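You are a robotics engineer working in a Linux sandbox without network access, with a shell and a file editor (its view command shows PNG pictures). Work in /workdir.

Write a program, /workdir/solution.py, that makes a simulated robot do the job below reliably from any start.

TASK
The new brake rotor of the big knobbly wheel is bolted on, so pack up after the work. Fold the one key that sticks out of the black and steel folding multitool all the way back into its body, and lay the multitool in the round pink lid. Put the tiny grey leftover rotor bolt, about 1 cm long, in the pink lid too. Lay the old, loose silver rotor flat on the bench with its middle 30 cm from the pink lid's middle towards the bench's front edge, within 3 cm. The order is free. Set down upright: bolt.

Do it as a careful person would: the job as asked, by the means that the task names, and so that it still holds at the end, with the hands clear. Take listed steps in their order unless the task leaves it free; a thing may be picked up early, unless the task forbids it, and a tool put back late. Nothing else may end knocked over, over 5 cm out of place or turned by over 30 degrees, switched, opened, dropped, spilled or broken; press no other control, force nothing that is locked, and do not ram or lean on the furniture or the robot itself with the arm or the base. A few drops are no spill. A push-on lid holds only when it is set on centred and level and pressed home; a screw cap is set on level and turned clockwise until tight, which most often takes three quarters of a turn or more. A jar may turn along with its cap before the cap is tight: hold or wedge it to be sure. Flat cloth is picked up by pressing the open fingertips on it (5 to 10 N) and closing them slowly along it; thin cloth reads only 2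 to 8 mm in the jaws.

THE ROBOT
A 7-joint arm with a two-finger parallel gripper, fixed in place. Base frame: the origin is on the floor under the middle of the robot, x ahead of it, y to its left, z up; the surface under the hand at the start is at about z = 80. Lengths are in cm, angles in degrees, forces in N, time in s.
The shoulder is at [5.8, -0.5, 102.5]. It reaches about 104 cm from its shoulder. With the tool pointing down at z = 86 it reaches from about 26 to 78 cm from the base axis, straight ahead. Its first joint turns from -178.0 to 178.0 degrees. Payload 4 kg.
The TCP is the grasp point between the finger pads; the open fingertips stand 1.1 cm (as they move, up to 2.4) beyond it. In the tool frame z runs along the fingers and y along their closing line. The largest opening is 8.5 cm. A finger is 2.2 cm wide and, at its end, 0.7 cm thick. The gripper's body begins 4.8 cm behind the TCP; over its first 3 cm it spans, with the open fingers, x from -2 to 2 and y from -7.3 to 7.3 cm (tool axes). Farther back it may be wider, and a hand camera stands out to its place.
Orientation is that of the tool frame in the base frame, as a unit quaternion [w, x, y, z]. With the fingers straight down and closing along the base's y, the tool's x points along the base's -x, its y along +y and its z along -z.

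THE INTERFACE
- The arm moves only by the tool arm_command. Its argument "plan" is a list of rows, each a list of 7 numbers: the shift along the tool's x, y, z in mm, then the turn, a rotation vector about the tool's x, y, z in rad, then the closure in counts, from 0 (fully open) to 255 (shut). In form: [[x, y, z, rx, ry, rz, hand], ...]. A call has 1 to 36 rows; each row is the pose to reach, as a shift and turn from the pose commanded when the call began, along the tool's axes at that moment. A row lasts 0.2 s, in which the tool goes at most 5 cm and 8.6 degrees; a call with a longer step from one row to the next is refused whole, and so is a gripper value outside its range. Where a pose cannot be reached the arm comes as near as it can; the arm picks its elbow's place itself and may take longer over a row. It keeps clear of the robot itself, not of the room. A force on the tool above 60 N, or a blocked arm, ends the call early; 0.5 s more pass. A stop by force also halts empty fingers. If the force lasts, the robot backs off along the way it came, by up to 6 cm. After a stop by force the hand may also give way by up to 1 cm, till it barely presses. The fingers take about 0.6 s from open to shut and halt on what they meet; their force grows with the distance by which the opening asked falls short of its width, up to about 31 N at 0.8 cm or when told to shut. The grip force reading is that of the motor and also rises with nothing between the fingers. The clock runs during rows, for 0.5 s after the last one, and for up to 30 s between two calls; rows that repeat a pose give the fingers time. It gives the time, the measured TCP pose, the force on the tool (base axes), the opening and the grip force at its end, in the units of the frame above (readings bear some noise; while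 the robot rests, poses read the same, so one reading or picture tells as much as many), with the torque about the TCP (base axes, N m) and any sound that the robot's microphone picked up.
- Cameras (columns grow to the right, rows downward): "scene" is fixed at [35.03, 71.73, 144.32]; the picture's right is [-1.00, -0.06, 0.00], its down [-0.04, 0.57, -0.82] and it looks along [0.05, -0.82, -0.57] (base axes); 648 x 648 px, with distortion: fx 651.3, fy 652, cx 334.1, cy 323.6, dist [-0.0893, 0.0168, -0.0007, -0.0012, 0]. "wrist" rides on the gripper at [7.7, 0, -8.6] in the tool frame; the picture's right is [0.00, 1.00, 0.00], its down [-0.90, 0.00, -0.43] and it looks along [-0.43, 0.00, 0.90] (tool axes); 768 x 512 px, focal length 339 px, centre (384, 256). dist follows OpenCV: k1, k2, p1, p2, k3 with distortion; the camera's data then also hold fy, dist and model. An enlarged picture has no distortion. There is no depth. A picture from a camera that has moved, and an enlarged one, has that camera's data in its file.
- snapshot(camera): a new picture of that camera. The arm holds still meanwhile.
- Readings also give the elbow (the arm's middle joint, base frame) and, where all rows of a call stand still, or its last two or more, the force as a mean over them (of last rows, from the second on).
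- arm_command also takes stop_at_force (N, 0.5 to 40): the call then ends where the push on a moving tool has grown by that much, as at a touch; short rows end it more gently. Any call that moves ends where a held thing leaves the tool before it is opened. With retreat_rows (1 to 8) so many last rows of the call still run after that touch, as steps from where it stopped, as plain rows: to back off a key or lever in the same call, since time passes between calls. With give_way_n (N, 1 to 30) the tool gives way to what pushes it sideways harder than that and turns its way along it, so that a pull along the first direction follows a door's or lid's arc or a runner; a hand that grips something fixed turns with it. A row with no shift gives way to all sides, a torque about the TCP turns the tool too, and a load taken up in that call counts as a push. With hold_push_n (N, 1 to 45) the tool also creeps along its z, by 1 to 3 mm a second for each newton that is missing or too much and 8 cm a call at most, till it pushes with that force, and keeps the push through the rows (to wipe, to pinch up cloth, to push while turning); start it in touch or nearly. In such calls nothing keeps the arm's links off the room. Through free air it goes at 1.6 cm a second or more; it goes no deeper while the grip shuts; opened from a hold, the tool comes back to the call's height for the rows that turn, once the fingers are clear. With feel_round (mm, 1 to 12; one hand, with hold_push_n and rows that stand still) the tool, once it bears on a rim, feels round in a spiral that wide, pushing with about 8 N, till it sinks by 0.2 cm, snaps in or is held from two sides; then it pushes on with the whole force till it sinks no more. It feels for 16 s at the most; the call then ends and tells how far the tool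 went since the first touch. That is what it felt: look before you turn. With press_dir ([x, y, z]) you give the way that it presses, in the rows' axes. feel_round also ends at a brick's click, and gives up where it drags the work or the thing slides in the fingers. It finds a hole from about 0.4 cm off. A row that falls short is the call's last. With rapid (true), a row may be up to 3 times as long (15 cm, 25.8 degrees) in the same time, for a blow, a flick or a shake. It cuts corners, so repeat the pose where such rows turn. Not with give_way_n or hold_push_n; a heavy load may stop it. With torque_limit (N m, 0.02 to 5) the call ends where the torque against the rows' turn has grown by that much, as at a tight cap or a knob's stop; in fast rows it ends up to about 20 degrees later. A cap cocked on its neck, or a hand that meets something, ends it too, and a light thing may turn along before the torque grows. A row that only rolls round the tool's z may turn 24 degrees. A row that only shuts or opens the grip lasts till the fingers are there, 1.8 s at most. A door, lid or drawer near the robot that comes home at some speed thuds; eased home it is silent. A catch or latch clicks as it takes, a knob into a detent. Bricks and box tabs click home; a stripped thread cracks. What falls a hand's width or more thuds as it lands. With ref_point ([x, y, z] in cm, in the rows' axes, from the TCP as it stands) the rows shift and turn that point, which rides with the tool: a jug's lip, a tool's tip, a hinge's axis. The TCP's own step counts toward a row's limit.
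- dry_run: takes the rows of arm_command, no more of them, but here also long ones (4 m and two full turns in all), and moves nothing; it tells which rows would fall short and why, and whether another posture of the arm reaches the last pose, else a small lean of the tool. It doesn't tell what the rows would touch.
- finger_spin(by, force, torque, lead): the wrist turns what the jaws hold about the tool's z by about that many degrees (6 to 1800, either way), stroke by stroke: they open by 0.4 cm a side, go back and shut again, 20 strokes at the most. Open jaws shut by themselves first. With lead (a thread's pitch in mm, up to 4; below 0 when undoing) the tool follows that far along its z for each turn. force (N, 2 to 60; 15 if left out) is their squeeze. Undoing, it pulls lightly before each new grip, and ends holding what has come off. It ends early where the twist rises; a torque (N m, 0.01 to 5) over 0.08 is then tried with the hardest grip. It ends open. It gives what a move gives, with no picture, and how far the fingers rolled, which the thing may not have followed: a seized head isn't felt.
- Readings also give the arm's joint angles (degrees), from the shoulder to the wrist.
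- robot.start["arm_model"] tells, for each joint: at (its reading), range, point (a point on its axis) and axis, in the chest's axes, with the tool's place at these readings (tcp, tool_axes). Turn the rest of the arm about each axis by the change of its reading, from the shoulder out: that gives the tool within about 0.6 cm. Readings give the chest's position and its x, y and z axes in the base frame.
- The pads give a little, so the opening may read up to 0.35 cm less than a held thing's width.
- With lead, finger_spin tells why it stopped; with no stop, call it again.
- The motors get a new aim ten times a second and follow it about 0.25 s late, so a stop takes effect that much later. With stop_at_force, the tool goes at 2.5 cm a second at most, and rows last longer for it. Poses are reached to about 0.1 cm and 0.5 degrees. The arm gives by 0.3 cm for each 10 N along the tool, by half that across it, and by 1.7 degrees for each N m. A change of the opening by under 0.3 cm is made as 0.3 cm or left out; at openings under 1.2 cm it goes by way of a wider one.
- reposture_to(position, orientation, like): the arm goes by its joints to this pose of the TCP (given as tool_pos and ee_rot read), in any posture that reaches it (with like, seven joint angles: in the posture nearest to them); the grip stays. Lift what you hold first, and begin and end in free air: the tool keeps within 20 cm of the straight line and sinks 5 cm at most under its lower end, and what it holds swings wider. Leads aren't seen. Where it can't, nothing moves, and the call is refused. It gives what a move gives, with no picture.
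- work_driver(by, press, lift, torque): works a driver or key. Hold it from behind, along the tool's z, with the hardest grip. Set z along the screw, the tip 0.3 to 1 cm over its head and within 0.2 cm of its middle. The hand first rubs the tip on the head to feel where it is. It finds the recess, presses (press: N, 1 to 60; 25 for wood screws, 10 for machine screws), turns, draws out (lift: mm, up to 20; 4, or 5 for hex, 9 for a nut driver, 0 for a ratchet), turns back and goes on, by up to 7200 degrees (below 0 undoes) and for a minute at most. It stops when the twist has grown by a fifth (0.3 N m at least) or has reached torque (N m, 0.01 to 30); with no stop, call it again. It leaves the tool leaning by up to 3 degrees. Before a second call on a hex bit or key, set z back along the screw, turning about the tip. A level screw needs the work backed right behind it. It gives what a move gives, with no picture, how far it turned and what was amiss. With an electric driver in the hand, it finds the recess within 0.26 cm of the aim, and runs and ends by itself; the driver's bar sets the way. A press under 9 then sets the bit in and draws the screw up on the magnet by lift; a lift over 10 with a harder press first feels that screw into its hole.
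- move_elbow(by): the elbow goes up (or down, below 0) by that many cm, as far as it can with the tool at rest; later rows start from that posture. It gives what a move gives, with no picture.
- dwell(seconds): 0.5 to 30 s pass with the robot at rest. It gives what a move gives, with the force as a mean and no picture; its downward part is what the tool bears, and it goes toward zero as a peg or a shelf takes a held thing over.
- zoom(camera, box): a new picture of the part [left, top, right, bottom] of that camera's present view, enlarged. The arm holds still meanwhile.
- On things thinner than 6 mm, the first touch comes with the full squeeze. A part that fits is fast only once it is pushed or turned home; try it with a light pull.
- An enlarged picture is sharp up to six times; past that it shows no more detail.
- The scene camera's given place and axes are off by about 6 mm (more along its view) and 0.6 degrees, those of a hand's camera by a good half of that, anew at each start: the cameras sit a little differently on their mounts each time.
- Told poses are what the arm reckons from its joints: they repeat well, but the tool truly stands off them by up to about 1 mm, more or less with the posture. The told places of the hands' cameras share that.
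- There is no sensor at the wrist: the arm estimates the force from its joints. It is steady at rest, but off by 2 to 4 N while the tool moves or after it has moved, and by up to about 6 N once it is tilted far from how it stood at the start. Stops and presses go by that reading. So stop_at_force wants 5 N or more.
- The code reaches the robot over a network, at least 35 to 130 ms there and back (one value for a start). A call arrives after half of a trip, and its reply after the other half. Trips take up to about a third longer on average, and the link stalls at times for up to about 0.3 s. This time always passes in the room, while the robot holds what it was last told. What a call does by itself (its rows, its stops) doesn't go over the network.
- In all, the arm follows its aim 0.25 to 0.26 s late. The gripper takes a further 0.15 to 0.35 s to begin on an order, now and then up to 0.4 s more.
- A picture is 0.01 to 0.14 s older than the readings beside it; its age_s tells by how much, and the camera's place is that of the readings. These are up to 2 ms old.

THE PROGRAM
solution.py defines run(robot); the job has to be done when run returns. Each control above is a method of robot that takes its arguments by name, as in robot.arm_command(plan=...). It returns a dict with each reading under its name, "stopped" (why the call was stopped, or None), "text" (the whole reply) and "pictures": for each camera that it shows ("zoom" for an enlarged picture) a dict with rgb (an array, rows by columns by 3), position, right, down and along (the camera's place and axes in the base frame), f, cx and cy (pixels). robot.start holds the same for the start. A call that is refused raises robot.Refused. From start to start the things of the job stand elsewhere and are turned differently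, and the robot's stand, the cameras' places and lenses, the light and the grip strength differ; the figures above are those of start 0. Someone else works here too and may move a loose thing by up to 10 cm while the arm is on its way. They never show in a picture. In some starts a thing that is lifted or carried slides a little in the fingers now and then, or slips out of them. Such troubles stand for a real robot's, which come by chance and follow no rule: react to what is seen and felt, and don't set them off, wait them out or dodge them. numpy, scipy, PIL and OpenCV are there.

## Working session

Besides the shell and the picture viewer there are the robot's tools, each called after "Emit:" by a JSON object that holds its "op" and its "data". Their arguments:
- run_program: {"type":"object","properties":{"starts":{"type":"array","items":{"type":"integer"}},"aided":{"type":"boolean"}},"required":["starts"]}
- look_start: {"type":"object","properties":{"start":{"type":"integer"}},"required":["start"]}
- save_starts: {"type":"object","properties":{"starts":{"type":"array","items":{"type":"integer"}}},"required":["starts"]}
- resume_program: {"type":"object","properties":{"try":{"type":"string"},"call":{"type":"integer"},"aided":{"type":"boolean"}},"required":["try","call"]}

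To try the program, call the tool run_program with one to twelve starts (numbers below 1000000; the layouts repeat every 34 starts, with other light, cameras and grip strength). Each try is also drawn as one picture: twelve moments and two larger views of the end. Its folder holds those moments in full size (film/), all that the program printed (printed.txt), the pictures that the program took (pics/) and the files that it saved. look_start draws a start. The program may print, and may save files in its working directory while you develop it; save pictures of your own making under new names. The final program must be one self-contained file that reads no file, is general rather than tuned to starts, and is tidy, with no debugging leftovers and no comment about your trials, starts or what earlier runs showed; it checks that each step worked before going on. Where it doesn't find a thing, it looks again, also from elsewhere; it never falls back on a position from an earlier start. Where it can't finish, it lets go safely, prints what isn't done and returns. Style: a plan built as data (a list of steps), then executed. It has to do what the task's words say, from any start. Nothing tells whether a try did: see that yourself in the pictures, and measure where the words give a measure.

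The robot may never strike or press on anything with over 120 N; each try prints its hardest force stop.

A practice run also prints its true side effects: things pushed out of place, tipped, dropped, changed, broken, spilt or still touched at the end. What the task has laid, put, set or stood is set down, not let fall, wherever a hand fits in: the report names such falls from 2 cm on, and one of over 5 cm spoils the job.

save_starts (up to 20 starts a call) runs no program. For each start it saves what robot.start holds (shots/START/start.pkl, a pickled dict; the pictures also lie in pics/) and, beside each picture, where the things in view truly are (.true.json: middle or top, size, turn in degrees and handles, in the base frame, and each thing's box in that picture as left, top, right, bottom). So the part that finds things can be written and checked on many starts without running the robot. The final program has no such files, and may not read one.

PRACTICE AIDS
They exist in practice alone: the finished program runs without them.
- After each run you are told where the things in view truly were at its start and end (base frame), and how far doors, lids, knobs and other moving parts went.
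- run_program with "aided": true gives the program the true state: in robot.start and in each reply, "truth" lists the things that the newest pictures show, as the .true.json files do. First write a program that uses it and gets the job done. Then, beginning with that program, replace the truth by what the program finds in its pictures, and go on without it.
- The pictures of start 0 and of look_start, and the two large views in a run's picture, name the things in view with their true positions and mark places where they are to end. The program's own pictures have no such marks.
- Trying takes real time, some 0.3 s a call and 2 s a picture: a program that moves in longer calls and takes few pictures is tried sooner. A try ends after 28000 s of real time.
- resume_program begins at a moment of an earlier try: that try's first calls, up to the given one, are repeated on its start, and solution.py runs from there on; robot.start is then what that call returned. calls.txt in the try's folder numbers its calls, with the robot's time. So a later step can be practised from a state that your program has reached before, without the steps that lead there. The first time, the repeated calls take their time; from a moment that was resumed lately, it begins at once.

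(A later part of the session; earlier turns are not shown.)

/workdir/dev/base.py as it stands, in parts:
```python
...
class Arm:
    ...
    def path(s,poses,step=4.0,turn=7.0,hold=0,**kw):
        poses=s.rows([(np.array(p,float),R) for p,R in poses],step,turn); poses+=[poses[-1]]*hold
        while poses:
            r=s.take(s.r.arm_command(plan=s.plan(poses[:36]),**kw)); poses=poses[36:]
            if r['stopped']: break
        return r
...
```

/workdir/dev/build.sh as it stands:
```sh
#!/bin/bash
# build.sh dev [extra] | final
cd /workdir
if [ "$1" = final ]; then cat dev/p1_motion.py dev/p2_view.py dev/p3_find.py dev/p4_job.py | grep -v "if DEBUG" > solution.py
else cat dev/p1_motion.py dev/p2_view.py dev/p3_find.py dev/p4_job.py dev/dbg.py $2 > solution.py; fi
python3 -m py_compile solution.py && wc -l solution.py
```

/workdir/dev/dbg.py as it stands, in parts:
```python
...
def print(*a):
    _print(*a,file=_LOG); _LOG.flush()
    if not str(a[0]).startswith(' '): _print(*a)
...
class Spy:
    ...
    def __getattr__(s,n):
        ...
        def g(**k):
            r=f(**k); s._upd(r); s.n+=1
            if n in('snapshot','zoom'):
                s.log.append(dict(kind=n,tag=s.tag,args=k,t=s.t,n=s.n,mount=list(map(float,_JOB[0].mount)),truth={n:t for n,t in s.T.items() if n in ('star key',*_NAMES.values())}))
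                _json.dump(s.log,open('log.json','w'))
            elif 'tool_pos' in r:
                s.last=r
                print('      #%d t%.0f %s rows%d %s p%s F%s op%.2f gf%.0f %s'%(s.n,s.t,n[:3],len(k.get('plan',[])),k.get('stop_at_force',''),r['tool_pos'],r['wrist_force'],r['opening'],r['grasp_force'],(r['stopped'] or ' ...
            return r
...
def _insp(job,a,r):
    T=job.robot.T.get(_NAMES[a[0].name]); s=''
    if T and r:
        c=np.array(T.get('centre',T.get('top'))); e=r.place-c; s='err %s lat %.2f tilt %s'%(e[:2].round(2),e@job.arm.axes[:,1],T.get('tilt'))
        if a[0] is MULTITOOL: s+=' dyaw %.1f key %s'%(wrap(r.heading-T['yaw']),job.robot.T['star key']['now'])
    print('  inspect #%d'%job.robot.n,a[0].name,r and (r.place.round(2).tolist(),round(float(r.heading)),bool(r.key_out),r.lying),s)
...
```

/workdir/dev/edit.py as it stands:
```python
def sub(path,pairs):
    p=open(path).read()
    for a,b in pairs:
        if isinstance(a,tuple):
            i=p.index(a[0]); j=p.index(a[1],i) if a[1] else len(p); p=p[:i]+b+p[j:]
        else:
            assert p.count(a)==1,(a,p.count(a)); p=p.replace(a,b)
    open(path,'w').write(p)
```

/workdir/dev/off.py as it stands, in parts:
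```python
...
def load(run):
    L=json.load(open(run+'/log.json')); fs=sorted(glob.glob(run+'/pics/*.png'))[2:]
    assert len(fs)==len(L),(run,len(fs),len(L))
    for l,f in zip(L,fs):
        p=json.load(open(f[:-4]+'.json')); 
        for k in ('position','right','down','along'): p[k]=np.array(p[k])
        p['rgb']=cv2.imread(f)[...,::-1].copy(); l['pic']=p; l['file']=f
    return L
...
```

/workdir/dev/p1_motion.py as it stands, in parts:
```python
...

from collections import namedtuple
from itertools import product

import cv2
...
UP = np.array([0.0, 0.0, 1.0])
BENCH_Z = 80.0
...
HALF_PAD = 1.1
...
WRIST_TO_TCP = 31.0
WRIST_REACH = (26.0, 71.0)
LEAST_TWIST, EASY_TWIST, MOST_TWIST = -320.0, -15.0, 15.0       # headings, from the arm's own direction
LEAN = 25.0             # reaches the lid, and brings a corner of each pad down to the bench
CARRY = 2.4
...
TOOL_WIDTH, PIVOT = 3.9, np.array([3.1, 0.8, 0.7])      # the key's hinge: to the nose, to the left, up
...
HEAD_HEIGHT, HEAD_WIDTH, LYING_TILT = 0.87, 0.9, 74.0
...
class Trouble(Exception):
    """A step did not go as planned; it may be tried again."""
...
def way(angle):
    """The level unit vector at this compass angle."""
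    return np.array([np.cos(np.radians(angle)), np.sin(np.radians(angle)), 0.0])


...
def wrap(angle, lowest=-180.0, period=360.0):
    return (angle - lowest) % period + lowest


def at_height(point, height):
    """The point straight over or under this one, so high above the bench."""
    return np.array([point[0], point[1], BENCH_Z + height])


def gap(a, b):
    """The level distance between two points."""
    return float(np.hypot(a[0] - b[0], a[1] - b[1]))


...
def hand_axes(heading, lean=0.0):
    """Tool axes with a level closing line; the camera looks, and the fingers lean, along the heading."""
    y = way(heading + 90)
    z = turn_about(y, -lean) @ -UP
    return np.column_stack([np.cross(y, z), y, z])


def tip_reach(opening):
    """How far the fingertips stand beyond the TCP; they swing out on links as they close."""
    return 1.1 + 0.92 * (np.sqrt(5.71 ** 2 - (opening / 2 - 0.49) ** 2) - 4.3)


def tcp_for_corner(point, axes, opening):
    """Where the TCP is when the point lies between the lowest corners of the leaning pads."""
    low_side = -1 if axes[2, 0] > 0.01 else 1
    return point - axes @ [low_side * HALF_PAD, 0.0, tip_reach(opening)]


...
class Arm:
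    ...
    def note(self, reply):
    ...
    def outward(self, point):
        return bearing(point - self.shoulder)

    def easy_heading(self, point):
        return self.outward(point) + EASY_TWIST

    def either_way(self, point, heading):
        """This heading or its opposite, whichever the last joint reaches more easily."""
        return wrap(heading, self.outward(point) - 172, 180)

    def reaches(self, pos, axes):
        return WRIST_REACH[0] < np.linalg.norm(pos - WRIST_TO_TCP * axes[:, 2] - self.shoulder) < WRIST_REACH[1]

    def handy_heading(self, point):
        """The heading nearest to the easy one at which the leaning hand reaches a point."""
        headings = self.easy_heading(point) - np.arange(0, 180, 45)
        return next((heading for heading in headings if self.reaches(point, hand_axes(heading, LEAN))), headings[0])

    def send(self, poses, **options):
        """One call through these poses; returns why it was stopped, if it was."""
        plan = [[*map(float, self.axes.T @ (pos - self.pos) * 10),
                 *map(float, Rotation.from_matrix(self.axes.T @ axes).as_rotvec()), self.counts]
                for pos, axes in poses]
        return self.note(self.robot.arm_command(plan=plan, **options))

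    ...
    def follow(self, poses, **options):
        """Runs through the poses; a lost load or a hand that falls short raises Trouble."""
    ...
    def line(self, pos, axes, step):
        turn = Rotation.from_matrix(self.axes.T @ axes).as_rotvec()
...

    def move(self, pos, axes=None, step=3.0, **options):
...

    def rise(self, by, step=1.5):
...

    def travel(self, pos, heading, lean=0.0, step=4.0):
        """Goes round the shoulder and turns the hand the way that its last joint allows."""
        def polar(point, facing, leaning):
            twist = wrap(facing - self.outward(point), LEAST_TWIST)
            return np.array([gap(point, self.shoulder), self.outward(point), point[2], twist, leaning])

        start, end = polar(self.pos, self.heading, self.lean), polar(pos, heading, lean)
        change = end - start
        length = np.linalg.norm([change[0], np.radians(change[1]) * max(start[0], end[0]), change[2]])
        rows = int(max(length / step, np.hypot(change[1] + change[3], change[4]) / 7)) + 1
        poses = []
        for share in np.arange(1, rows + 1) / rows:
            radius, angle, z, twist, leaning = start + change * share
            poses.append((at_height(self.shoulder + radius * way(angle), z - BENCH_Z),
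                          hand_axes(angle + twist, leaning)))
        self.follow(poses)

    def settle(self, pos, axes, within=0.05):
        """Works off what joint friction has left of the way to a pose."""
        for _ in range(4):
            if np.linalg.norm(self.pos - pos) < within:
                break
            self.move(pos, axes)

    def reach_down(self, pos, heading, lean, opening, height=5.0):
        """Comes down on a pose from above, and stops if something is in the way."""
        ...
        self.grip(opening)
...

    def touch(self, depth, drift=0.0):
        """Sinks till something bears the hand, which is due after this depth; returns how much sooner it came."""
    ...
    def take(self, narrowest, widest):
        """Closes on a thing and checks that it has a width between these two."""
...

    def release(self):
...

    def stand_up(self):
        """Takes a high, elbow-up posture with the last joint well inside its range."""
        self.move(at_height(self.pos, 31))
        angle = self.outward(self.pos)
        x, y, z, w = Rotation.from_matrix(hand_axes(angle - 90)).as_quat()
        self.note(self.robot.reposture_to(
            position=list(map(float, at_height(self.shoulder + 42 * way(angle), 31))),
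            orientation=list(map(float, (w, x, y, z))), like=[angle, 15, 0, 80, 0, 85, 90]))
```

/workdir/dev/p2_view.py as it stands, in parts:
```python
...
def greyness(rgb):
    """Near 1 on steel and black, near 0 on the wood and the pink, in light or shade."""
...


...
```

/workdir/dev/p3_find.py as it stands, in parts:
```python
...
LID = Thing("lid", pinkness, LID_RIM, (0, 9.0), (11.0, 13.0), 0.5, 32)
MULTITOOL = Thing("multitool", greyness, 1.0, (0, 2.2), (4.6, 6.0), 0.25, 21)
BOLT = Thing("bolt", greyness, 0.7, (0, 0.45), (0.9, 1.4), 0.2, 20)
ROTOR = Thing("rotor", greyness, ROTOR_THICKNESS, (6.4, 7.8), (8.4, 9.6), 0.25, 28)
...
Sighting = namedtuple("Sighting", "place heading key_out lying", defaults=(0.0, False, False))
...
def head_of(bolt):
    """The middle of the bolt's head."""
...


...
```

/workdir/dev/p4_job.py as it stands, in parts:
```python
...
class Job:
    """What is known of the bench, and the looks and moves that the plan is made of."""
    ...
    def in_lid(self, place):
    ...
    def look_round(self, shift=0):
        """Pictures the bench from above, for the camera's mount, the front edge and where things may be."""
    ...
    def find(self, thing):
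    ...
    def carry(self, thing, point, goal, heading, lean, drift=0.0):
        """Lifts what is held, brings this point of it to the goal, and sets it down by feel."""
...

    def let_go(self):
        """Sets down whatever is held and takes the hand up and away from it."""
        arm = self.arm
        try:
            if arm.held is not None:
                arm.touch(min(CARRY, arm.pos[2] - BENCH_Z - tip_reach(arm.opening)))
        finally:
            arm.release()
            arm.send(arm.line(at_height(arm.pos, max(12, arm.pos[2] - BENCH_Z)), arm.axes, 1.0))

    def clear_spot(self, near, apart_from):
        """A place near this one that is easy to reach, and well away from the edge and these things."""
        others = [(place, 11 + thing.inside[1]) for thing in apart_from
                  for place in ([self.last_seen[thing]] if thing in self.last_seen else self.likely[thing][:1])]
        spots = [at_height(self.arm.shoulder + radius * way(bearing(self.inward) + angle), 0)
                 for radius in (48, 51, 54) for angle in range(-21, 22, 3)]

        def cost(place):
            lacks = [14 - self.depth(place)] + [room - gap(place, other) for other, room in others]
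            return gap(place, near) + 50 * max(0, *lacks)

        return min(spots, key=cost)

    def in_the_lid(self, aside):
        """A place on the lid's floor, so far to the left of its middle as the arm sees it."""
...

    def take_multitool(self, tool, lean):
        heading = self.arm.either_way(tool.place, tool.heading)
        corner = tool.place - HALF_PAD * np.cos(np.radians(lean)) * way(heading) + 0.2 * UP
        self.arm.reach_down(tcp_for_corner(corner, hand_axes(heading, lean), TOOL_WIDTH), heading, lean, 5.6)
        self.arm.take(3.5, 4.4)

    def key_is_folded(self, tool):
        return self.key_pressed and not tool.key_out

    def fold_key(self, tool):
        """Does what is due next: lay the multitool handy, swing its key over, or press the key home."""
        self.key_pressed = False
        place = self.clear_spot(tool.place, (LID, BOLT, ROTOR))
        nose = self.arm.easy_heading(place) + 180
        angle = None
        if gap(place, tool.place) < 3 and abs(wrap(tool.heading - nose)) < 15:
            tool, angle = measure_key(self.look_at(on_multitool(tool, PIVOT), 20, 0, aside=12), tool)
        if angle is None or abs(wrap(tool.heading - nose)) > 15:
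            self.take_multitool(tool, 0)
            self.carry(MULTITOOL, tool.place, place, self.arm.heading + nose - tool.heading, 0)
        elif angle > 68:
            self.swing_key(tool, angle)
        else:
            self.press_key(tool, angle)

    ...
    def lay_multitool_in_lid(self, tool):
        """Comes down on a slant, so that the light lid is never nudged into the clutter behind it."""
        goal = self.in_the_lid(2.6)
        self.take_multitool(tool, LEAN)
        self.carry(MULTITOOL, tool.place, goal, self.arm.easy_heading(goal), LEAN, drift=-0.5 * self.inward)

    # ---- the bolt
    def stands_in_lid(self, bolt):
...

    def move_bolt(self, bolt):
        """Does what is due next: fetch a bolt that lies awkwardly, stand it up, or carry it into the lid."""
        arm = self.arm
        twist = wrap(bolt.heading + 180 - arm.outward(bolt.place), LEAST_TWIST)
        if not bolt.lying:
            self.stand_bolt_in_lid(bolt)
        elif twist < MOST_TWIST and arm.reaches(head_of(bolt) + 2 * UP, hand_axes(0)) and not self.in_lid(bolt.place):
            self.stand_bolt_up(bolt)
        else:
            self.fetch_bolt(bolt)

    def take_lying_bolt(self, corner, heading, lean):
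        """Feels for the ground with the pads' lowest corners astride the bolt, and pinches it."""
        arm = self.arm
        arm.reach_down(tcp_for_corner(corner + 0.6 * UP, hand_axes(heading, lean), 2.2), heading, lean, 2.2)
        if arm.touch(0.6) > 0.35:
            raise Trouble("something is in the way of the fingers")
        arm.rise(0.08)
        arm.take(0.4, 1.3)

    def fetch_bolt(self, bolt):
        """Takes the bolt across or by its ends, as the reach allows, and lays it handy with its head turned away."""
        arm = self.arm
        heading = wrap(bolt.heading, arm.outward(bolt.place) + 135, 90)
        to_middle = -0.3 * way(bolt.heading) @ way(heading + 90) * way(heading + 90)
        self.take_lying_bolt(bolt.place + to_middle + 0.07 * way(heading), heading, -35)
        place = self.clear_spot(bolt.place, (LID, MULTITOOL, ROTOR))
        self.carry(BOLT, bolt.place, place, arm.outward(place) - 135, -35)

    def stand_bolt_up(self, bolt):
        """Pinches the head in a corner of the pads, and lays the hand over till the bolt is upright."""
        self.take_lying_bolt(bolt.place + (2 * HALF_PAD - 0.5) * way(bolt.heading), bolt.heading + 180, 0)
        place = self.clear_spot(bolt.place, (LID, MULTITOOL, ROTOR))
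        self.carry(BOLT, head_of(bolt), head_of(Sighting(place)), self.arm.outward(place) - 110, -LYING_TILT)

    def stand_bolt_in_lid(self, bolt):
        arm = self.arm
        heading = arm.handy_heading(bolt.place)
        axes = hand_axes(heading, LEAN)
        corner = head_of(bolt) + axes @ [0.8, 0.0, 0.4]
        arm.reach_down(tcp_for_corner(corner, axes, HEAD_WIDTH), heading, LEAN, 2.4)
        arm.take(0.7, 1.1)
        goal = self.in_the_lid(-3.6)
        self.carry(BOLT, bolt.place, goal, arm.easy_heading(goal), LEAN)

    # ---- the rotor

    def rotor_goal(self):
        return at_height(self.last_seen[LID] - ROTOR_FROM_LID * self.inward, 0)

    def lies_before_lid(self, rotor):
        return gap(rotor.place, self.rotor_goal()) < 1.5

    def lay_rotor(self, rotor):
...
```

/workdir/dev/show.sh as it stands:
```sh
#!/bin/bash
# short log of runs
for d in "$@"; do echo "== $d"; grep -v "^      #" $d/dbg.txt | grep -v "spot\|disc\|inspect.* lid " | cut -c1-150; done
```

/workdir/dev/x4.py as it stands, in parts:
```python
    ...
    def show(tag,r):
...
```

```bash
cd /workdir; python3 - <<'EOF'
import sys; sys.path.insert(0,'dev')
from edit import sub
sub('dev/p1_motion.py',[
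("from collections import namedtuple\n","from collections import namedtuple\nfrom contextlib import suppress\n"),
("LEAST_TWIST, EASY_TWIST, MOST_TWIST = -320.0, -15.0, 15.0       # headings, from the arm's own direction\n",
 "LEAST_TWIST, EASY_TWIST = -320.0, -15.0     # headings, from the arm's own direction\nLAST_JOINT_UNTWISTED = 172.0\n"),
(("        def polar(point, facing, leaning):","        change = end - start"),
'''        def polar(point, facing, leaning, least_twist):
            twist = wrap(facing - self.outward(point), least_twist)
            return np.array([gap(point, self.shoulder), self.outward(point), point[2], twist, leaning])

        start = polar(self.pos, self.heading, self.lean, self.joints[6] - LAST_JOINT_UNTWISTED - 180)
        end = polar(pos, heading, lean, LEAST_TWIST)
'''),
(("    def stand_up(self):",None),
'''    def stand_up(self):
        """Draws the hand up and in, to an elbow-up posture with the last joint well inside its range."""
        self.send(self.line(at_height(self.pos, max(12, self.pos[2] - BENCH_Z)), self.axes, 1.0))
        angle = self.outward(self.pos)
        home = at_height(self.shoulder + 42 * way(angle), 31)
        self.send(self.line(home, self.axes, 3.0))
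        x, y, z, w = map(float, Rotation.from_matrix(hand_axes(angle - 90)).as_quat())
        with suppress(self.robot.Refused):
            self.note(self.robot.reposture_to(position=home.tolist(), orientation=[w, x, y, z],
                                              like=[angle, 15, 0, 80, 0, 85, 90]))
'''),
(("    def handy_heading(self, point):","    def send("),
'''    def first_reached(self, point, stances):
        """The first of these pairs of a heading and a lean with which the hand gets to a point."""
        for heading, lean in stances:
            if self.reaches(point, hand_axes(heading, lean)):
                return heading, lean
        raise Trouble("it is out of reach")

'''),
])
sub('dev/p4_job.py',[
(("    def let_go(self):","    def clear_spot("),
'''    def let_go(self):
        """Sets down whatever is held and takes the hand away from it."""
        arm = self.arm
        with suppress(Trouble):
            if arm.held is not None:
                arm.touch(min(CARRY, arm.pos[2] - BENCH_Z - tip_reach(arm.opening)))
        arm.release()
        arm.stand_up()

'''),
(("    def take_multitool(self, tool, lean):","    def key_is_folded"),
'''    def take_multitool(self, tool, leans):
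        """Takes the body across, with the first of these leans away from the robot that reaches it."""
        arm = self.arm
        heading = arm.either_way(tool.place, tool.heading)
        away = 1 if way(heading) @ (tool.place - arm.shoulder) > 0 else -1
        _, lean = arm.first_reached(tool.place + 2 * UP, [(heading, away * lean) for lean in leans])
        corner = tool.place + (1 if lean < 0 else -1) * way(heading) + 0.2 * UP
        arm.reach_down(tcp_for_corner(corner, hand_axes(heading, lean), TOOL_WIDTH), heading, lean, 5.6)
        arm.take(3.5, 4.4)
        return heading, lean

'''),
('''            self.take_multitool(tool, 0)
            self.carry(MULTITOOL, tool.place, place, self.arm.heading + nose - tool.heading, 0)
''','''            heading, lean = self.take_multitool(tool, (0, LEAN))
            self.carry(MULTITOOL, tool.place, place, heading + nose - tool.heading, lean)
'''),
('''        self.take_multitool(tool, LEAN)
        self.carry(MULTITOOL, tool.place, goal, self.arm.easy_heading(goal), LEAN, drift=-0.5 * self.inward)
''','''        _, lean = self.take_multitool(tool, [LEAN])
        heading = self.arm.easy_heading(goal) - 180 * (lean < 0)
        self.carry(MULTITOOL, tool.place, goal, heading, lean, drift=-0.5 * self.inward)
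'''),
(("    def move_bolt(self, bolt):","    def take_lying_bolt"),
'''    def move_bolt(self, bolt):
        """Does what is due next: fetch a bolt that lies awkwardly, stand it up, or carry it into the lid."""
        arm = self.arm
        twist = wrap(bolt.heading + 180 - arm.outward(bolt.place), LEAST_TWIST)
        if not bolt.lying:
            self.stand_bolt_in_lid(bolt)
        elif -290 < twist < 0 and gap(bolt.place, arm.shoulder) < 64 and not self.in_lid(bolt.place):
            self.stand_bolt_up(bolt)
        else:
            self.fetch_bolt(bolt)

'''),
(("    def fetch_bolt(self, bolt):","    # ---- the rotor"),
'''    def fetch_bolt(self, bolt):
        """Takes the head across, as squarely as the reach allows, and lays the bolt where it can be stood up."""
        arm = self.arm
        square = wrap(bolt.heading, arm.outward(bolt.place) - 270, 180)
        headings = square + np.array(sorted(range(-45, 46, 5), key=abs))
        heading, lean = arm.first_reached(bolt.place + 2 * UP, product(headings, (-15, -25, -35)))
        to_corner = 0.37 / np.tan(np.radians(-2 * lean))
        self.take_lying_bolt(bolt.place + to_corner * way(heading), heading, lean)
        place = self.clear_spot(bolt.place, (LID, MULTITOOL, ROTOR))
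        self.carry(BOLT, bolt.place, place, arm.outward(place) - 235, lean)

    def stand_bolt_up(self, bolt):
        """Pinches the head in a corner of the pads, and lays the hand over till the bolt is upright."""
        lean = 5
        self.take_lying_bolt(bolt.place + (2 * HALF_PAD - 0.5) * way(bolt.heading), bolt.heading + 180, lean)
        place = self.clear_spot(bolt.place, (LID, MULTITOOL, ROTOR))
        self.carry(BOLT, head_of(bolt), head_of(Sighting(place)), self.arm.outward(place) - 110, lean - LYING_TILT)

    def stand_bolt_in_lid(self, bolt):
        arm = self.arm
        headings = arm.easy_heading(bolt.place) - np.arange(0, 180, 45)
        heading, lean = arm.first_reached(bolt.place + 2 * UP, product(headings, [LEAN]))
        axes = hand_axes(heading, lean)
        corner = head_of(bolt) + axes @ [0.8, 0.0, 0.4]
        arm.reach_down(tcp_for_corner(corner, axes, HEAD_WIDTH), heading, lean, 2.4)
        arm.take(0.7, 1.1)
        goal = self.in_the_lid(-3.6)
        self.carry(BOLT, bolt.place, goal, arm.easy_heading(goal), lean)

'''),
])
sub('dev/dbg.py',[
("op%.2f gf%.0f %s'%(","op%.2f gf%.0f j%s %s'%("),
("r['grasp_force'],(r['stopped'] or '')[:70]","r['grasp_force'],np.round(r['joint angles']).astype(int).tolist(),(r['stopped'] or '')[:50]"),
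("    if T and r:\n        c=np.array(T.get('centre',T.get('top'))); e=r.place-c;","    if T and r:\n        c=np.array(T.get('centre',T.get('top'))); e=r.place-c-0.3*r.lying*way(r.heading);"),
])
EOF
cat > dev/x5.py <<'EOF'

def knock(job,bolt,ang):
    arm=job.arm; h=arm.easy_heading(bolt.place); axes=hand_axes(h,LEAN)
    p=tcp_for_corner(bolt.place+0.55*UP-0.4*way(h),axes,0)
    arm.reach_down(p-2.2*way(ang),h,LEAN,0); arm.move(p+0.1*way(ang),axes,step=0.5); arm.rise(6)
def run(robot):
    robot=Spy(robot); job=Job(robot); arm=job.arm; job.look_round(); rng=np.random.default_rng(int(abs(arm.joints[0])*10))
    knocks=0
    for i in range(40):
        try:
            job.find(LID); b=job.find(BOLT)
            if not b.lying and (job.stands_in_lid(b) or knocks%3==1 and i%2):
                print(' X standing in lid' if job.stands_in_lid(b) else ' X standing, knock'); knocks+=1
                if knocks>6: break
                knock(job,b,rng.uniform(0,360))
            else:
                print(' X lying %s twist %.0f r %.0f'%(b.lying,wrap(b.heading+180-arm.outward(b.place),-320),gap(b.place,arm.shoulder)))
                job.move_bolt(b)
        except (Trouble,robot.Refused) as e:
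            print(' X trouble',e); job.let_go()
            if isinstance(e,Lost): break
EOF
dev/build.sh dev dev/x5.py
```

```text
978 solution.py
```

Emit:
{"op": "run_program", "data": {"starts": [11], "aided": true}}

```text
start 11: the program ran to its end; ended at 636 s after 390 calls; force stops 0; side effects: spare bolt tipped; picture: runs/025_start11/film.png
truly, at the start (base frame, cm): star key middle [39.5, 33.5, 81.4], turned to 152.0 degrees (shut 0.0, open 180.0); folding multitool middle [35.9, 30.9, 80.7], turned 25.0 degrees; pink lid top [73.8, 34.5, 80.2], turned -45.0 degrees; spare bolt middle [53.0, 10.3, 80.5], turned -71.0 degrees; slotted brake rotor middle [32.6, 59.2, 80.1], turned -39.0 degrees; front bench boards top [28.3, 35.4, 80.0], turned -45.0 degrees; three millimetre key middle [38.2, 30.5, 80.7], turned to -0.0 degrees (shut 0.0, open 180.0); four millimetre key middle [34.8, 29.5, 80.7], turned to -0.0 degrees (shut 0.0, open 180.0); cross-head key middle [37.6, 31.4, 80.7], turned to -0.0 degrees (shut 0.0, open 180.0); five millimetre key middle [34.6, 30.6, 80.7], turned to -0.0 degrees (shut 0.0, open 180.0)
truly, at the end (base frame, cm): star key middle [39.5, 33.5, 81.4], turned to 152.0 degrees (shut 0.0, open 180.0); folding multitool middle [35.9, 30.9, 80.7], turned 25.0 degrees; pink lid top [73.9, 34.5, 80.2], turned -45.0 degrees; spare bolt middle [74.9, 30.3, 80.5], turned -26.0 degrees; slotted brake rotor middle [32.6, 59.2, 80.1], turned -39.0 degrees; front bench boards top [28.3, 35.4, 80.0], turned -45.0 degrees; three millimetre key middle [38.2, 30.5, 80.7], turned to -0.0 degrees (shut 0.0, open 180.0); four millimetre key middle [34.8, 29.5, 80.7], turned to -0.0 degrees (shut 0.0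, open 180.0); cross-head key middle [37.6, 31.4, 80.7], turned to -0.0 degrees (shut 0.0, open 180.0); five millimetre key middle [34.6, 30.6, 80.7], turned to -0.0 degrees (shut 0.0, open 180.0)
truly, parts that move: star key turns from 0 (shut) to 180 (open) degrees: 152 at the start, 152 to 152 on the way, 152 at the end; three millimetre key turns from 0 (shut) to 180 (open) degrees: -0 at the start, -0 to -0 on the way, -0 at the end; four millimetre key turns from 0 (shut) to 180 (open) degrees: -0 at the start, -0 to -0 on the way, -0 at the end; cross-head key turns from 0 (shut) to 180 (open) degrees: -0 at the start, -0 to -0 on the way, -0 at the end; five millimetre key turns from 0 (shut) to 180 (open) degrees: -0 at the start, -0 to -0 on the way, -0 at the end; thinnest hex key turns from 0 (shut) to 180 (open) degrees: -0 at the start, -0 to -0 on the way, -0 at the end; pliers handle turns from 0 (shut) to 32 (open) degrees: 0 at the start, 0 to 0 on the way, 0 at the end; inner race turns from 0 (shut) to 360 (open) degrees: 0 at the start, 0 to 0 on the way, 0 at the end
```

```bash
cd /workdir; dev/show.sh runs/025_start11 | grep -v "^   bolt\|carry" | cut -c1-120 | awk '/inspect/{sub(/.*err/,"    err")}1' | paste -sd' ' | sed 's/ X /\nX /g; s/  */ /g'
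```

```text
== runs/025_start11 > look_round #0 mount [ 0.13 0.4 0.2 -0.11] inward 45.0 edge 28.5 err [-0.2 -0.11] lat -0.13 tilt 0 
X lying False twist -192 r 47 > stand_bolt_in_lid #19 took 0.90 gf 29 touch -0.01 err [-0.09 -0.17] lat -0.16 tilt 0 
X standing in lid err [-0.13 -0.19] lat -0.16 tilt 74 
X lying True twist -282 r 75 > fetch_bolt #53 
X trouble the hand fell short by 3.4 cm (out of reach) > let_go #54 err [-0.19 -0.18] lat -0.16 tilt 74 
X lying True twist -282 r 74 > fetch_bolt #62 
X trouble the hand fell short by 2.8 cm (out of reach) > let_go #63 err [-0.11 -0.15] lat -0.13 tilt 74 
X lying True twist -282 r 75 > fetch_bolt #71 
X trouble the hand fell short by 3.1 cm (out of reach) > let_go #72 err [-0.14 -0.16] lat -0.14 tilt 74 
X lying True twist -280 r 75 > fetch_bolt #80 
X trouble the hand fell short by 3.1 cm (out of reach) > let_go #81 err [-0.14 -0.18] lat -0.15 tilt 74 
X lying True twist -282 r 74 > fetch_bolt #89 
X trouble the hand fell short by 2.9 cm (out of reach) > let_go #90 err [-0.14 -0.19] lat -0.17 tilt 74 
X lying True twist -282 r 74 > fetch_bolt #98 
X trouble the hand fell short by 2.8 cm (out of reach) > let_go #99 err [-0.14 -0.19] lat -0.17 tilt 74 
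X lying True twist -282 r 74 > fetch_bolt #107 
X trouble the hand fell short by 2.9 cm (out of reach) > let_go #108 err [-0.14 -0.16] lat -0.13 tilt 74 
X lying True twist -284 r 74 > fetch_bolt #116 
X trouble the hand fell short by 3.0 cm (out of reach) > let_go #117 err [-0.14 -0.2 ] lat -0.18 tilt 74 
X lying True twist -282 r 74 > fetch_bolt #125 
X trouble the hand fell short by 2.8 cm (out of reach) > let_go #126 err [-0.16 -0.16] lat -0.14 tilt 74 
X lying True twist -284 r 74 > fetch_bolt #134 
X trouble the hand fell short by 3.1 cm (out of reach) > let_go #135 err [-0.12 -0.19] lat -0.17 tilt 74 
X lying True twist -282 r 75 > fetch_bolt #143 
X trouble the hand fell short by 3.1 cm (out of reach) > let_go #144 err [-0.12 -0.15] lat -0.13 tilt 74 
X lying True twist -280 r 75 > fetch_bolt #152 
X trouble the hand fell short by 3.1 cm (out of reach) > let_go #153 err [-0.13 -0.19] lat -0.17 tilt 74 
X lying True twist -282 r 74 > fetch_bolt #161 
X trouble the hand fell short by 3.2 cm (out of reach) > let_go #162 err [-0.16 -0.17] lat -0.14 tilt 74 
X lying True twist -284 r 74 > fetch_bolt #170 
X trouble the hand fell short by 3.0 cm (out of reach) > let_go #171 err [-0.17 -0.17] lat -0.15 tilt 74 
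X lying True twist -282 r 74 > fetch_bolt #179 
X trouble the hand fell short by 2.8 cm (out of reach) > let_go #180 err [-0.14 -0.18] lat -0.16 tilt 74 
X lying True twist -282 r 74 > fetch_bolt #188 
X trouble the hand fell short by 2.9 cm (out of reach) > let_go #189 err [-0.14 -0.18] lat -0.15 tilt 74 
X lying True twist -280 r 75 > fetch_bolt #197 
X trouble the hand fell short by 3.0 cm (out of reach) > let_go #198 err [-0.18 -0.19] lat -0.16 tilt 74 
X lying True twist -282 r 74 > fetch_bolt #206 
X trouble the hand fell short by 2.8 cm (out of reach) > let_go #207 err [-0.18 -0.15] lat -0.12 tilt 74 
X lying True twist -282 r 74 > fetch_bolt #215 
X trouble the hand fell short by 2.7 cm (out of reach) > let_go #216 err [-0.13 -0.17] lat -0.15 tilt 74 
X lying True twist -280 r 75 > fetch_bolt #224 
X trouble the hand fell short by 3.0 cm (out of reach) > let_go #225 err [-0.17 -0.19] lat -0.16 tilt 74 
X lying True twist -282 r 74 > fetch_bolt #233 
X trouble the hand fell short by 2.9 cm (out of reach) > let_go #234 err [-0.15 -0.19] lat -0.17 tilt 74 
X lying True twist -280 r 74 > fetch_bolt #242 
X trouble the hand fell short by 3.1 cm (out of reach) > let_go #243 err [-0.13 -0.18] lat -0.16 tilt 74 
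X lying True twist -282 r 75 > fetch_bolt #251 
X trouble the hand fell short by 3.1 cm (out of reach) > let_go #252 err [-0.15 -0.19] lat -0.16 tilt 74 
X lying True twist -282 r 74 > fetch_bolt #260 
X trouble the hand fell short by 2.9 cm (out of reach) > let_go #261 err [-0.15 -0.18] lat -0.15 tilt 74 
X lying True twist -280 r 74 > fetch_bolt #269 
X trouble the hand fell short by 3.0 cm (out of reach) > let_go #270 err [-0.14 -0.16] lat -0.14 tilt 74 
X lying True twist -282 r 75 > fetch_bolt #278 
X trouble the hand fell short by 2.9 cm (out of reach) > let_go #279 err [-0.14 -0.19] lat -0.16 tilt 74 
X lying True twist -282 r 74 > fetch_bolt #287 
X trouble the hand fell short by 2.9 cm (out of reach) > let_go #288 err [-0.16 -0.16] lat -0.14 tilt 74 
X lying True twist -282 r 74 > fetch_bolt #296 
X trouble the hand fell short by 2.8 cm (out of reach) > let_go #297 err [-0.17 -0.18] lat -0.15 tilt 74 
X lying True twist -282 r 74 > fetch_bolt #305 
X trouble the hand fell short by 2.8 cm (out of reach) > let_go #306 err [-0.15 -0.18] lat -0.15 tilt 74 
X lying True twist -284 r 74 > fetch_bolt #314 
X trouble the hand fell short by 3.1 cm (out of reach) > let_go #315 err [-0.12 -0.19] lat -0.17 tilt 74 
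X lying True twist -282 r 75 > fetch_bolt #323 
X trouble the hand fell short by 3.1 cm (out of reach) > let_go #324 err [-0.15 -0.2 ] lat -0.17 tilt 74 
X lying True twist -282 r 74 > fetch_bolt #332 
X trouble the hand fell short by 2.8 cm (out of reach) > let_go #333 err [-0.14 -0.17] lat -0.15 tilt 74 
X lying True twist -280 r 75 > fetch_bolt #341 
X trouble the hand fell short by 3.0 cm (out of reach) > let_go #342 err [-0.15 -0.18] lat -0.16 tilt 74 
X lying True twist -280 r 74 > fetch_bolt #350 
X trouble the hand fell short by 3.0 cm (out of reach) > let_go #351 err [-0.15 -0.14] lat -0.11 tilt 74 
X lying True twist -282 r 74 > fetch_bolt #359 
X trouble the hand fell short by 2.8 cm (out of reach) > let_go #360 err [-0.14 -0.17] lat -0.14 tilt 74 
X lying True twist -282 r 74 > fetch_bolt #368 
X trouble the hand fell short by 2.8 cm (out of reach) > let_go #369 err [-0.2 -0.22] lat -0.19 tilt 74 
X lying True twist -284 r 74 > fetch_bolt #377 
X trouble the hand fell short by 3.0 cm (out of reach) > let_go #378 err [-0.17 -0.17] lat -0.14 tilt 74 
X lying True twist -280 r 74 > fetch_bolt #386 
X trouble the hand fell short by 3.0 cm (out of reach) > let_go #387
```

```bash
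cd /workdir; sed -n '/> fetch_bolt #53/,/> fetch_bolt #62/p' runs/025_start11/dbg.txt | cut -c1-170 | head -16; grep "#5[0-3] " runs/025_start11/dbg.txt | cut -c1-170
```

```text
  > fetch_bolt #53
      #54 t82 arm rows17  p[73.61, 30.2, 91.34] F[0.2, 0.9, 0.0] op8.51 gf0 j[26, 74, -18, 2, 23, 98, 135] 
 X trouble the hand fell short by 3.4 cm (out of reach)
  > let_go #54
      #55 t83 arm rows1  p[73.57, 30.19, 91.98] F[0.2, -0.7, -0.1] op8.51 gf0 j[26, 74, -18, 1, 23, 99, 136] 
      #56 t86 arm rows13  p[44.9, 17.34, 111.08] F[-0.3, 0.9, 0.8] op8.51 gf0 j[12, 12, -20, 82, 10, 81, 128] 
      #57 t89 rep rows0  p[44.76, 17.46, 111.0] F[-0.2, -1.4, 0.2] op8.51 gf0 j[25, 15, 2, 77, -1, 88, 90] 
      #58 t93 arm rows12  p[65.94, 32.69, 102.61] F[-1.3, 0.3, 1.1] op8.51 gf0 j[26, 37, -14, 64, 22, 58, 149] 
   spot lid [([74.2, 33.8], 0.99), ([82.6, 9.5], 0.94)]
   disc lid [73.87 34.41] 0.71
  inspect #59 lid ([73.87, 34.41, 80.0], 0, False, False) err [-0.03 -0.09] lat -0.08 tilt None
      #60 t94 arm rows4  p[73.76, 29.67, 92.55] F[-0.2, -0.8, 1.1] op8.51 gf0 j[22, 49, -11, 59, 21, 50, 151] 
   spot bolt [([74.7, 30.0], 0.57), ([79.8, 43.2], 0.46), ([79.9, 23.0], 0.37)]
   bolt [74.77 29.82 80.2 ] True 281 0.94
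  inspect #62 bolt ([74.77, 29.82, 80.2], 281, False, True) err [-0.19 -0.18] lat -0.16 tilt 74
 X lying True twist -282 r 74
  inspect #50 lid ([73.89, 34.42, 80.0], 0, False, False) err [-0.01 -0.08] lat -0.07 tilt None
      #51 t79 arm rows4  p[73.44, 30.78, 92.63] F[0.4, 0.9, 0.4] op8.51 gf0 j[17, 51, -24, 58, 34, 53, 144] 
  inspect #53 bolt ([74.83, 29.82, 80.2], 281, False, True) err [-0.13 -0.19] lat -0.16 tilt 74
```

```bash
cd /workdir; python3 - <<'EOF'
import sys; sys.path.insert(0,'dev')
from edit import sub
sub('dev/p1_motion.py',[
("WRIST_REACH = (26.0, 71.0)\n","LEAST_STRETCH, MOST_STRETCH = 26.0, 73.0    # from the shoulder to the wrist\nEASY_RADIUS = 51.0\n"),
(("    def reaches(self, pos, axes):","    def first_reached("),
'''    def stretch(self, pos, axes):
        return np.linalg.norm(pos - WRIST_TO_TCP * axes[:, 2] - self.shoulder)

    def reaches(self, pos, axes):
        return LEAST_STRETCH < self.stretch(pos, axes) < MOST_STRETCH - 2

'''),
(("    def travel(self","    def settle("),
'''    def polar(self, pos, heading, lean, least_twist):
        """A pose as its radius and angle round the shoulder, its height, and the hand's twist and lean."""
        twist = wrap(heading - self.outward(pos), least_twist)
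        return np.array([gap(pos, self.shoulder), self.outward(pos), pos[2] - BENCH_Z, twist, lean])

    def sweep(self, start, end, step):
        change = end - start
        length = np.linalg.norm([change[0], np.radians(change[1]) * max(start[0], end[0]), change[2]])
        rows = int(max(length / step, np.hypot(change[1] + change[3], change[4]) / 7)) + 1
        return [(at_height(self.shoulder + radius * way(angle), height), hand_axes(angle + twist, lean))
                for radius, angle, height, twist, lean in np.linspace(start, end, rows + 1)[1:]]

    def travel(self, pos, heading, lean=0.0, step=4.0):
        """Goes round the shoulder and turns the hand the way that its last joint allows, nearer in if need be."""
        start = self.polar(self.pos, self.heading, self.lean, self.joints[6] - LAST_JOINT_UNTWISTED - 180)
        end = self.polar(pos, heading, lean, LEAST_TWIST)
        poses = self.sweep(start, end, step)
        if max(self.stretch(*pose) for pose in poses) > MOST_STRETCH:
            stops = [start, np.append(EASY_RADIUS, start[1:]), np.append(EASY_RADIUS, end[1:]), end]
            poses = [pose for leg in zip(stops, stops[1:]) for pose in self.sweep(*leg, step)]
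        self.follow(poses)

'''),
])
sub('dev/p4_job.py',[("for radius in (48, 51, 54)","for radius in EASY_RADIUS + np.array([-3, 0, 3])")])
sub('dev/x5.py',[("print(' X trouble',e); job.let_go()","print(' X trouble',e); job.let_go(); tr+=1\n            if tr>6: break"),("    knocks=0\n","    knocks=tr=0\n")])
EOF
cat > dev/x.sh <<'EOF'
#!/bin/bash
for d in "$@"; do dev/show.sh $d | grep -v "^   bolt\|carry" | cut -c1-120 | awk '/inspect/{sub(/.*err/,"    err")}1' | paste -sd' ' | sed 's/ X /\nX /g; s/  */ /g'; done
EOF
chmod +x dev/x.sh; dev/build.sh dev dev/x5.py
```

```text
987 solution.py
```

Emit:
{"op": "run_program", "data": {"starts": [11], "aided": true}}

```text
start 11: the program ran to its end; ended at 939 s after 510 calls; force stops 0; side effects: spare bolt tipped; picture: runs/026_start11/film.png
truly, at the start (base frame, cm): star key middle [39.5, 33.5, 81.4], turned to 152.0 degrees (shut 0.0, open 180.0); folding multitool middle [35.9, 30.9, 80.7], turned 25.0 degrees; pink lid top [73.8, 34.5, 80.2], turned -45.0 degrees; spare bolt middle [53.0, 10.3, 80.5], turned -71.0 degrees; slotted brake rotor middle [32.6, 59.2, 80.1], turned -39.0 degrees; front bench boards top [28.3, 35.4, 80.0], turned -45.0 degrees; three millimetre key middle [38.2, 30.5, 80.7], turned to -0.0 degrees (shut 0.0, open 180.0); four millimetre key middle [34.8, 29.5, 80.7], turned to -0.0 degrees (shut 0.0, open 180.0); cross-head key middle [37.6, 31.4, 80.7], turned to -0.0 degrees (shut 0.0, open 180.0); five millimetre key middle [34.6, 30.6, 80.7], turned to -0.0 degrees (shut 0.0, open 180.0)
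truly, at the end (base frame, cm): star key middle [39.5, 33.5, 81.4], turned to 152.0 degrees (shut 0.0, open 180.0); folding multitool middle [35.9, 30.9, 80.7], turned 25.0 degrees; pink lid top [75.2, 33.2, 80.2], turned -43.0 degrees; spare bolt middle [75.2, 29.4, 80.5], turned -64.0 degrees; slotted brake rotor middle [32.6, 59.2, 80.1], turned -39.0 degrees; front bench boards top [28.3, 35.4, 80.0], turned -45.0 degrees; pink tub lid middle [75.2, 33.2, 80.6], turned -43.0 degrees; combination pliers middle [86.1, 28.5, 80.5], turned -128.0 degrees; pliers handle middle [87.2, 27.0, 80.5], turned to -0.0 degrees (shut 0.0, open 32.0); cable adjuster middle [79.2, 44.0, 80.4], turned 177.0 degrees; long cap bolt middle [90.8, 27.4, 80.3], turned -122.0 degrees; ball bearing middle [93.1, 32.5, 80.3], turned -45.0 degrees; inner race middle [93.1, 32.5, 80.3], turned to 0.0 degrees (shut 0.0, open 360.0); headset ring middle [93.4, 26.9, 80.2], turned -45.0 degrees; headset top cap middle [92.5, 22.4, 80.3], turned -45.0 degrees; headset cup middle [97.3, 31.7, 81.0], turned -45.0 degrees
truly, parts that move: star key turns from 0 (shut) to 180 (open) degrees: 152 at the start, 152 to 152 on the way, 152 at the end; three millimetre key turns from 0 (shut) to 180 (open) degrees: -0 at the start, -0 to -0 on the way, -0 at the end; four millimetre key turns from 0 (shut) to 180 (open) degrees: -0 at the start, -0 to -0 on the way, -0 at the end; cross-head key turns from 0 (shut) to 180 (open) degrees: -0 at the start, -0 to -0 on the way, -0 at the end; five millimetre key turns from 0 (shut) to 180 (open) degrees: -0 at the start, -0 to -0 on the way, -0 at the end; thinnest hex key turns from 0 (shut) to 180 (open) degrees: -0 at the start, -0 to -0 on the way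, -0 at the end; pliers handle turns from 0 (shut) to 32 (open) degrees: 0 at the start, 0 to 0 on the way, -0 at the end; inner race turns from 0 (shut) to 360 (open) degrees: 0 at the start, 0 to 0 on the way, 0 at the end
```

```bash
cd /workdir; dev/x.sh runs/026_start11
```

```text
== runs/026_start11 > look_round #0 mount [ 0.13 0.4 0.2 -0.11] inward 45.0 edge 28.2 err [-0.2 -0.12] lat -0.13 tilt 0 
X lying False twist -192 r 47 > stand_bolt_in_lid #19 
X trouble the fingers missed it and read 0.0 cm > let_go #27 err [-0.12 -0.12] lat -0.13 tilt 74 
X lying True twist -148 r 55 > stand_bolt_up #39 touch 0.07 took 0.93 gf 29 touch -0.12 err [-0.08 -0.14] lat -0.12 tilt 0 
X lying False twist -204 r 54 > stand_bolt_in_lid #62 took 0.90 gf 28 touch -0.01 err [-0.12 -0.2 ] lat -0.18 tilt 0 
X standing in lid err [-0.11 -0.21] lat -0.18 tilt 74 
X lying True twist -96 r 75 > fetch_bolt #96 touch 0.08 took 0.93 gf 29 touch 0.00 err [-0.16 -0.11] lat -0.08 tilt 74 
X lying True twist -221 r 54 > stand_bolt_up #118 touch -0.07 took 0.90 gf 28 touch -0.16 err [-0.16 -0.18] lat -0.15 tilt 0 
X lying False twist -204 r 54 > stand_bolt_in_lid #145 took 0.90 gf 29 touch -0.02 err [-0.09 -0.2 ] lat -0.19 tilt 0 
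X standing in lid err [-0.18 -0.15] lat -0.12 tilt 74 
X lying True twist -90 r 75 > fetch_bolt #180 touch -0.02 
X trouble the fingers missed it and read 0.1 cm > let_go #190 err [-0.13 -0.12] lat -0.10 tilt 74 
X lying True twist -145 r 77 > fetch_bolt #202 touch 0.08 took 0.90 gf 29 touch -0.03 err [-0.16 -0.13] lat -0.10 tilt 74 
X lying True twist -234 r 54 > stand_bolt_up #224 touch 0.11 took 0.93 gf 29 touch -0.14 err [-0.13 -0.15] lat -0.13 tilt 0 
X lying False twist -204 r 54 > stand_bolt_in_lid #247 took 0.93 gf 29 touch -0.00 err [-0.18 -0.16] lat -0.13 tilt 0 
X standing in lid err [-0.1 -0.21] lat -0.20 tilt 74 
X lying True twist -19 r 74 > fetch_bolt #277 touch -0.02 took 0.93 gf 29 touch -0.02 err [-0.07 -0.11] lat -0.10 tilt 74 
X lying True twist -58 r 54 > stand_bolt_up #304 touch 0.06 took 0.93 gf 29 touch 0.13 err [-0.08 -0.18] lat -0.16 tilt 0 
X lying False twist -204 r 54 > stand_bolt_in_lid #326 took 0.90 gf 28 touch -0.00 err [-0.18 -0.15] lat -0.12 tilt 0 
X standing in lid err [-0.15 -0.23] lat -0.21 tilt 74 
X lying True twist -25 r 74 > fetch_bolt #362 touch 0.01 took 0.93 gf 29 touch -0.04 err [-0.21 -0.15] lat -0.12 tilt 74 
X lying True twist -52 r 54 > stand_bolt_up #389 touch 0.09 took 0.93 gf 29 touch 0.22 err [-0.11 -0.18] lat -0.16 tilt 0 
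X standing, knock err [-0.62 -0.07] lat 0.03 tilt 74 
X lying True twist -231 r 53 > stand_bolt_up #428 touch 0.10 took 0.93 gf 29 touch -0.38 err [-0.15 -0.16] lat -0.13 tilt 74 
X lying True twist -288 r 54 > stand_bolt_up #454 touch 0.06 took 0.93 gf 29 touch 0.03 err [-0.18 -0.14] lat -0.11 tilt 0 
X lying False twist -204 r 54 > stand_bolt_in_lid #478 took 0.93 gf 29 touch -0.02 err [-0.14 -0.19] lat -0.17 tilt 0 
X standing in lid err [-0.65 -0.3 ] lat -0.21 tilt 74 
X standing in lid
```

```bash
cd /workdir; grep -B1 "inspect.*bolt.*err \[-0.6" runs/026_start11/dbg.txt; cat tmp/l2.py; cat dev/off.py; ls runs/026_start11/pics | tail -5
```

```text
   bolt [54.35 22.2  80.  ] True 334 0.74
  inspect #428 bolt ([54.35, 22.2, 80.0], 334, False, True) err [-0.62 -0.07] lat 0.03 tilt 74
--
   bolt [74.55 29.1  80.2 ] False 0.0 0.82
  inspect #510 bolt ([74.55, 29.1, 80.2], 0, False, False) err [-0.65 -0.3 ] lat -0.21 tilt 74
import sys,time; sys.path.insert(0,'dev'); from off import *
DEBUG=True
for f in ('p1_motion','p2_view','p3_find'): exec(open(f'dev/{f}.py').read())
exec(open('tmp/old_bolt.py').read().replace('BOLT_HEIGHT','1.1'))
rows=[]
for run in sys.argv[1:]:
    for l in load('runs/'+run):
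        if l['kind']!='zoom': continue
        v=View(l['pic'],np.array(l['mount'])); T=l['truth'].get('spare bolt'); lid=l['truth']['pink lid']['top']
        near=v.locate(v.centre*0+v.size/2,0.7); near=at_height(near,0.2 if gap(near,lid)<9 else 0)
        print(run,l['n'],T and (T['centre'],T['tilt']),end=''); t=time.time(); b=measure_bolt(v,near)
        if b and not b.lying: DEBUG=False; o=measure_standing_bolt(v,near); DEBUG=True; print('      vs recess',(b.place-o.place).round(2) if o else None,round(time.time()-t,2))
        im=np.ascontiguousarray(l['pic']['rgb'][...,::-1])
        if b:
            h=head_of(b); ax=turn_about(UP,b.heading)@turn_about(way(90),LYING_TILT*b.lying)
            p=v.project(np.array([h,h-0.87*ax[:,2]])).astype(int); cv2.line(im,p[0],p[1],(0,255,0),1); cv2.circle(im,p[0],3,(0,0,255),-1)
            rows.append(im[146:366,274:494])
while len(rows)%7: rows.append(rows[0]*0)
cv2.imwrite('tmp/m.png',np.vstack([np.hstack(rows[i:i+7]) for i in range(0,len(rows),7)]))
import json,glob,os,sys,numpy as np,cv2
from itertools import combinations
def load(run):
    L=json.load(open(run+'/log.json')); fs=sorted(glob.glob(run+'/pics/*.png'))[2:]
    assert len(fs)==len(L),(run,len(fs),len(L))
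    for l,f in zip(L,fs):
        p=json.load(open(f[:-4]+'.json')); 
        for k in ('position','right','down','along'): p[k]=np.array(p[k])
        p['rgb']=cv2.imread(f)[...,::-1].copy(); l['pic']=p; l['file']=f
    return L
from scipy.ndimage import map_coordinates
from scipy.optimize import minimize
np.set_printoptions(precision=3,suppress=True,linewidth=170)
from itertools import product
562_wrist.png
564_wrist.json
564_wrist.png
565_zoom.json
565_zoom.png
```

```bash
cd /workdir; cat > tmp/l3.py <<'EOF'
import sys,time; sys.path.insert(0,'dev'); from off import *
DEBUG=False
for f in ('p1_motion','p2_view','p3_find'): exec(open(f'dev/{f}.py').read())
rows=[]
for l in load('runs/026_start11'):
    if l['kind']=='zoom' and l['n'] in (428,510):
        im=l['pic']['rgb'][...,::-1]; g=(greyness(l['pic']['rgb'])*255).astype(np.uint8)
        rows.append(np.hstack([im[106:406,184:584],np.dstack([g]*3)[106:406,184:584]])); print(l['truth']['spare bolt'])
cv2.imwrite('tmp/m.png',np.vstack(rows))
EOF
python3 tmp/l3.py
```

```text
{'name': 'spare bolt', 'centre': [54.7, 22.4, 80.3], 'size': [0.9, 0.9, 1.1], 'yaw': 60.0, 'tilt': 74, 'foot_top_z': [79.6, 81.1]}
{'name': 'spare bolt', 'centre': [75.2, 29.4, 80.5], 'size': [0.9, 0.9, 1.1], 'yaw': -64.0, 'tilt': 74, 'foot_top_z': [79.8, 81.3]}
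```

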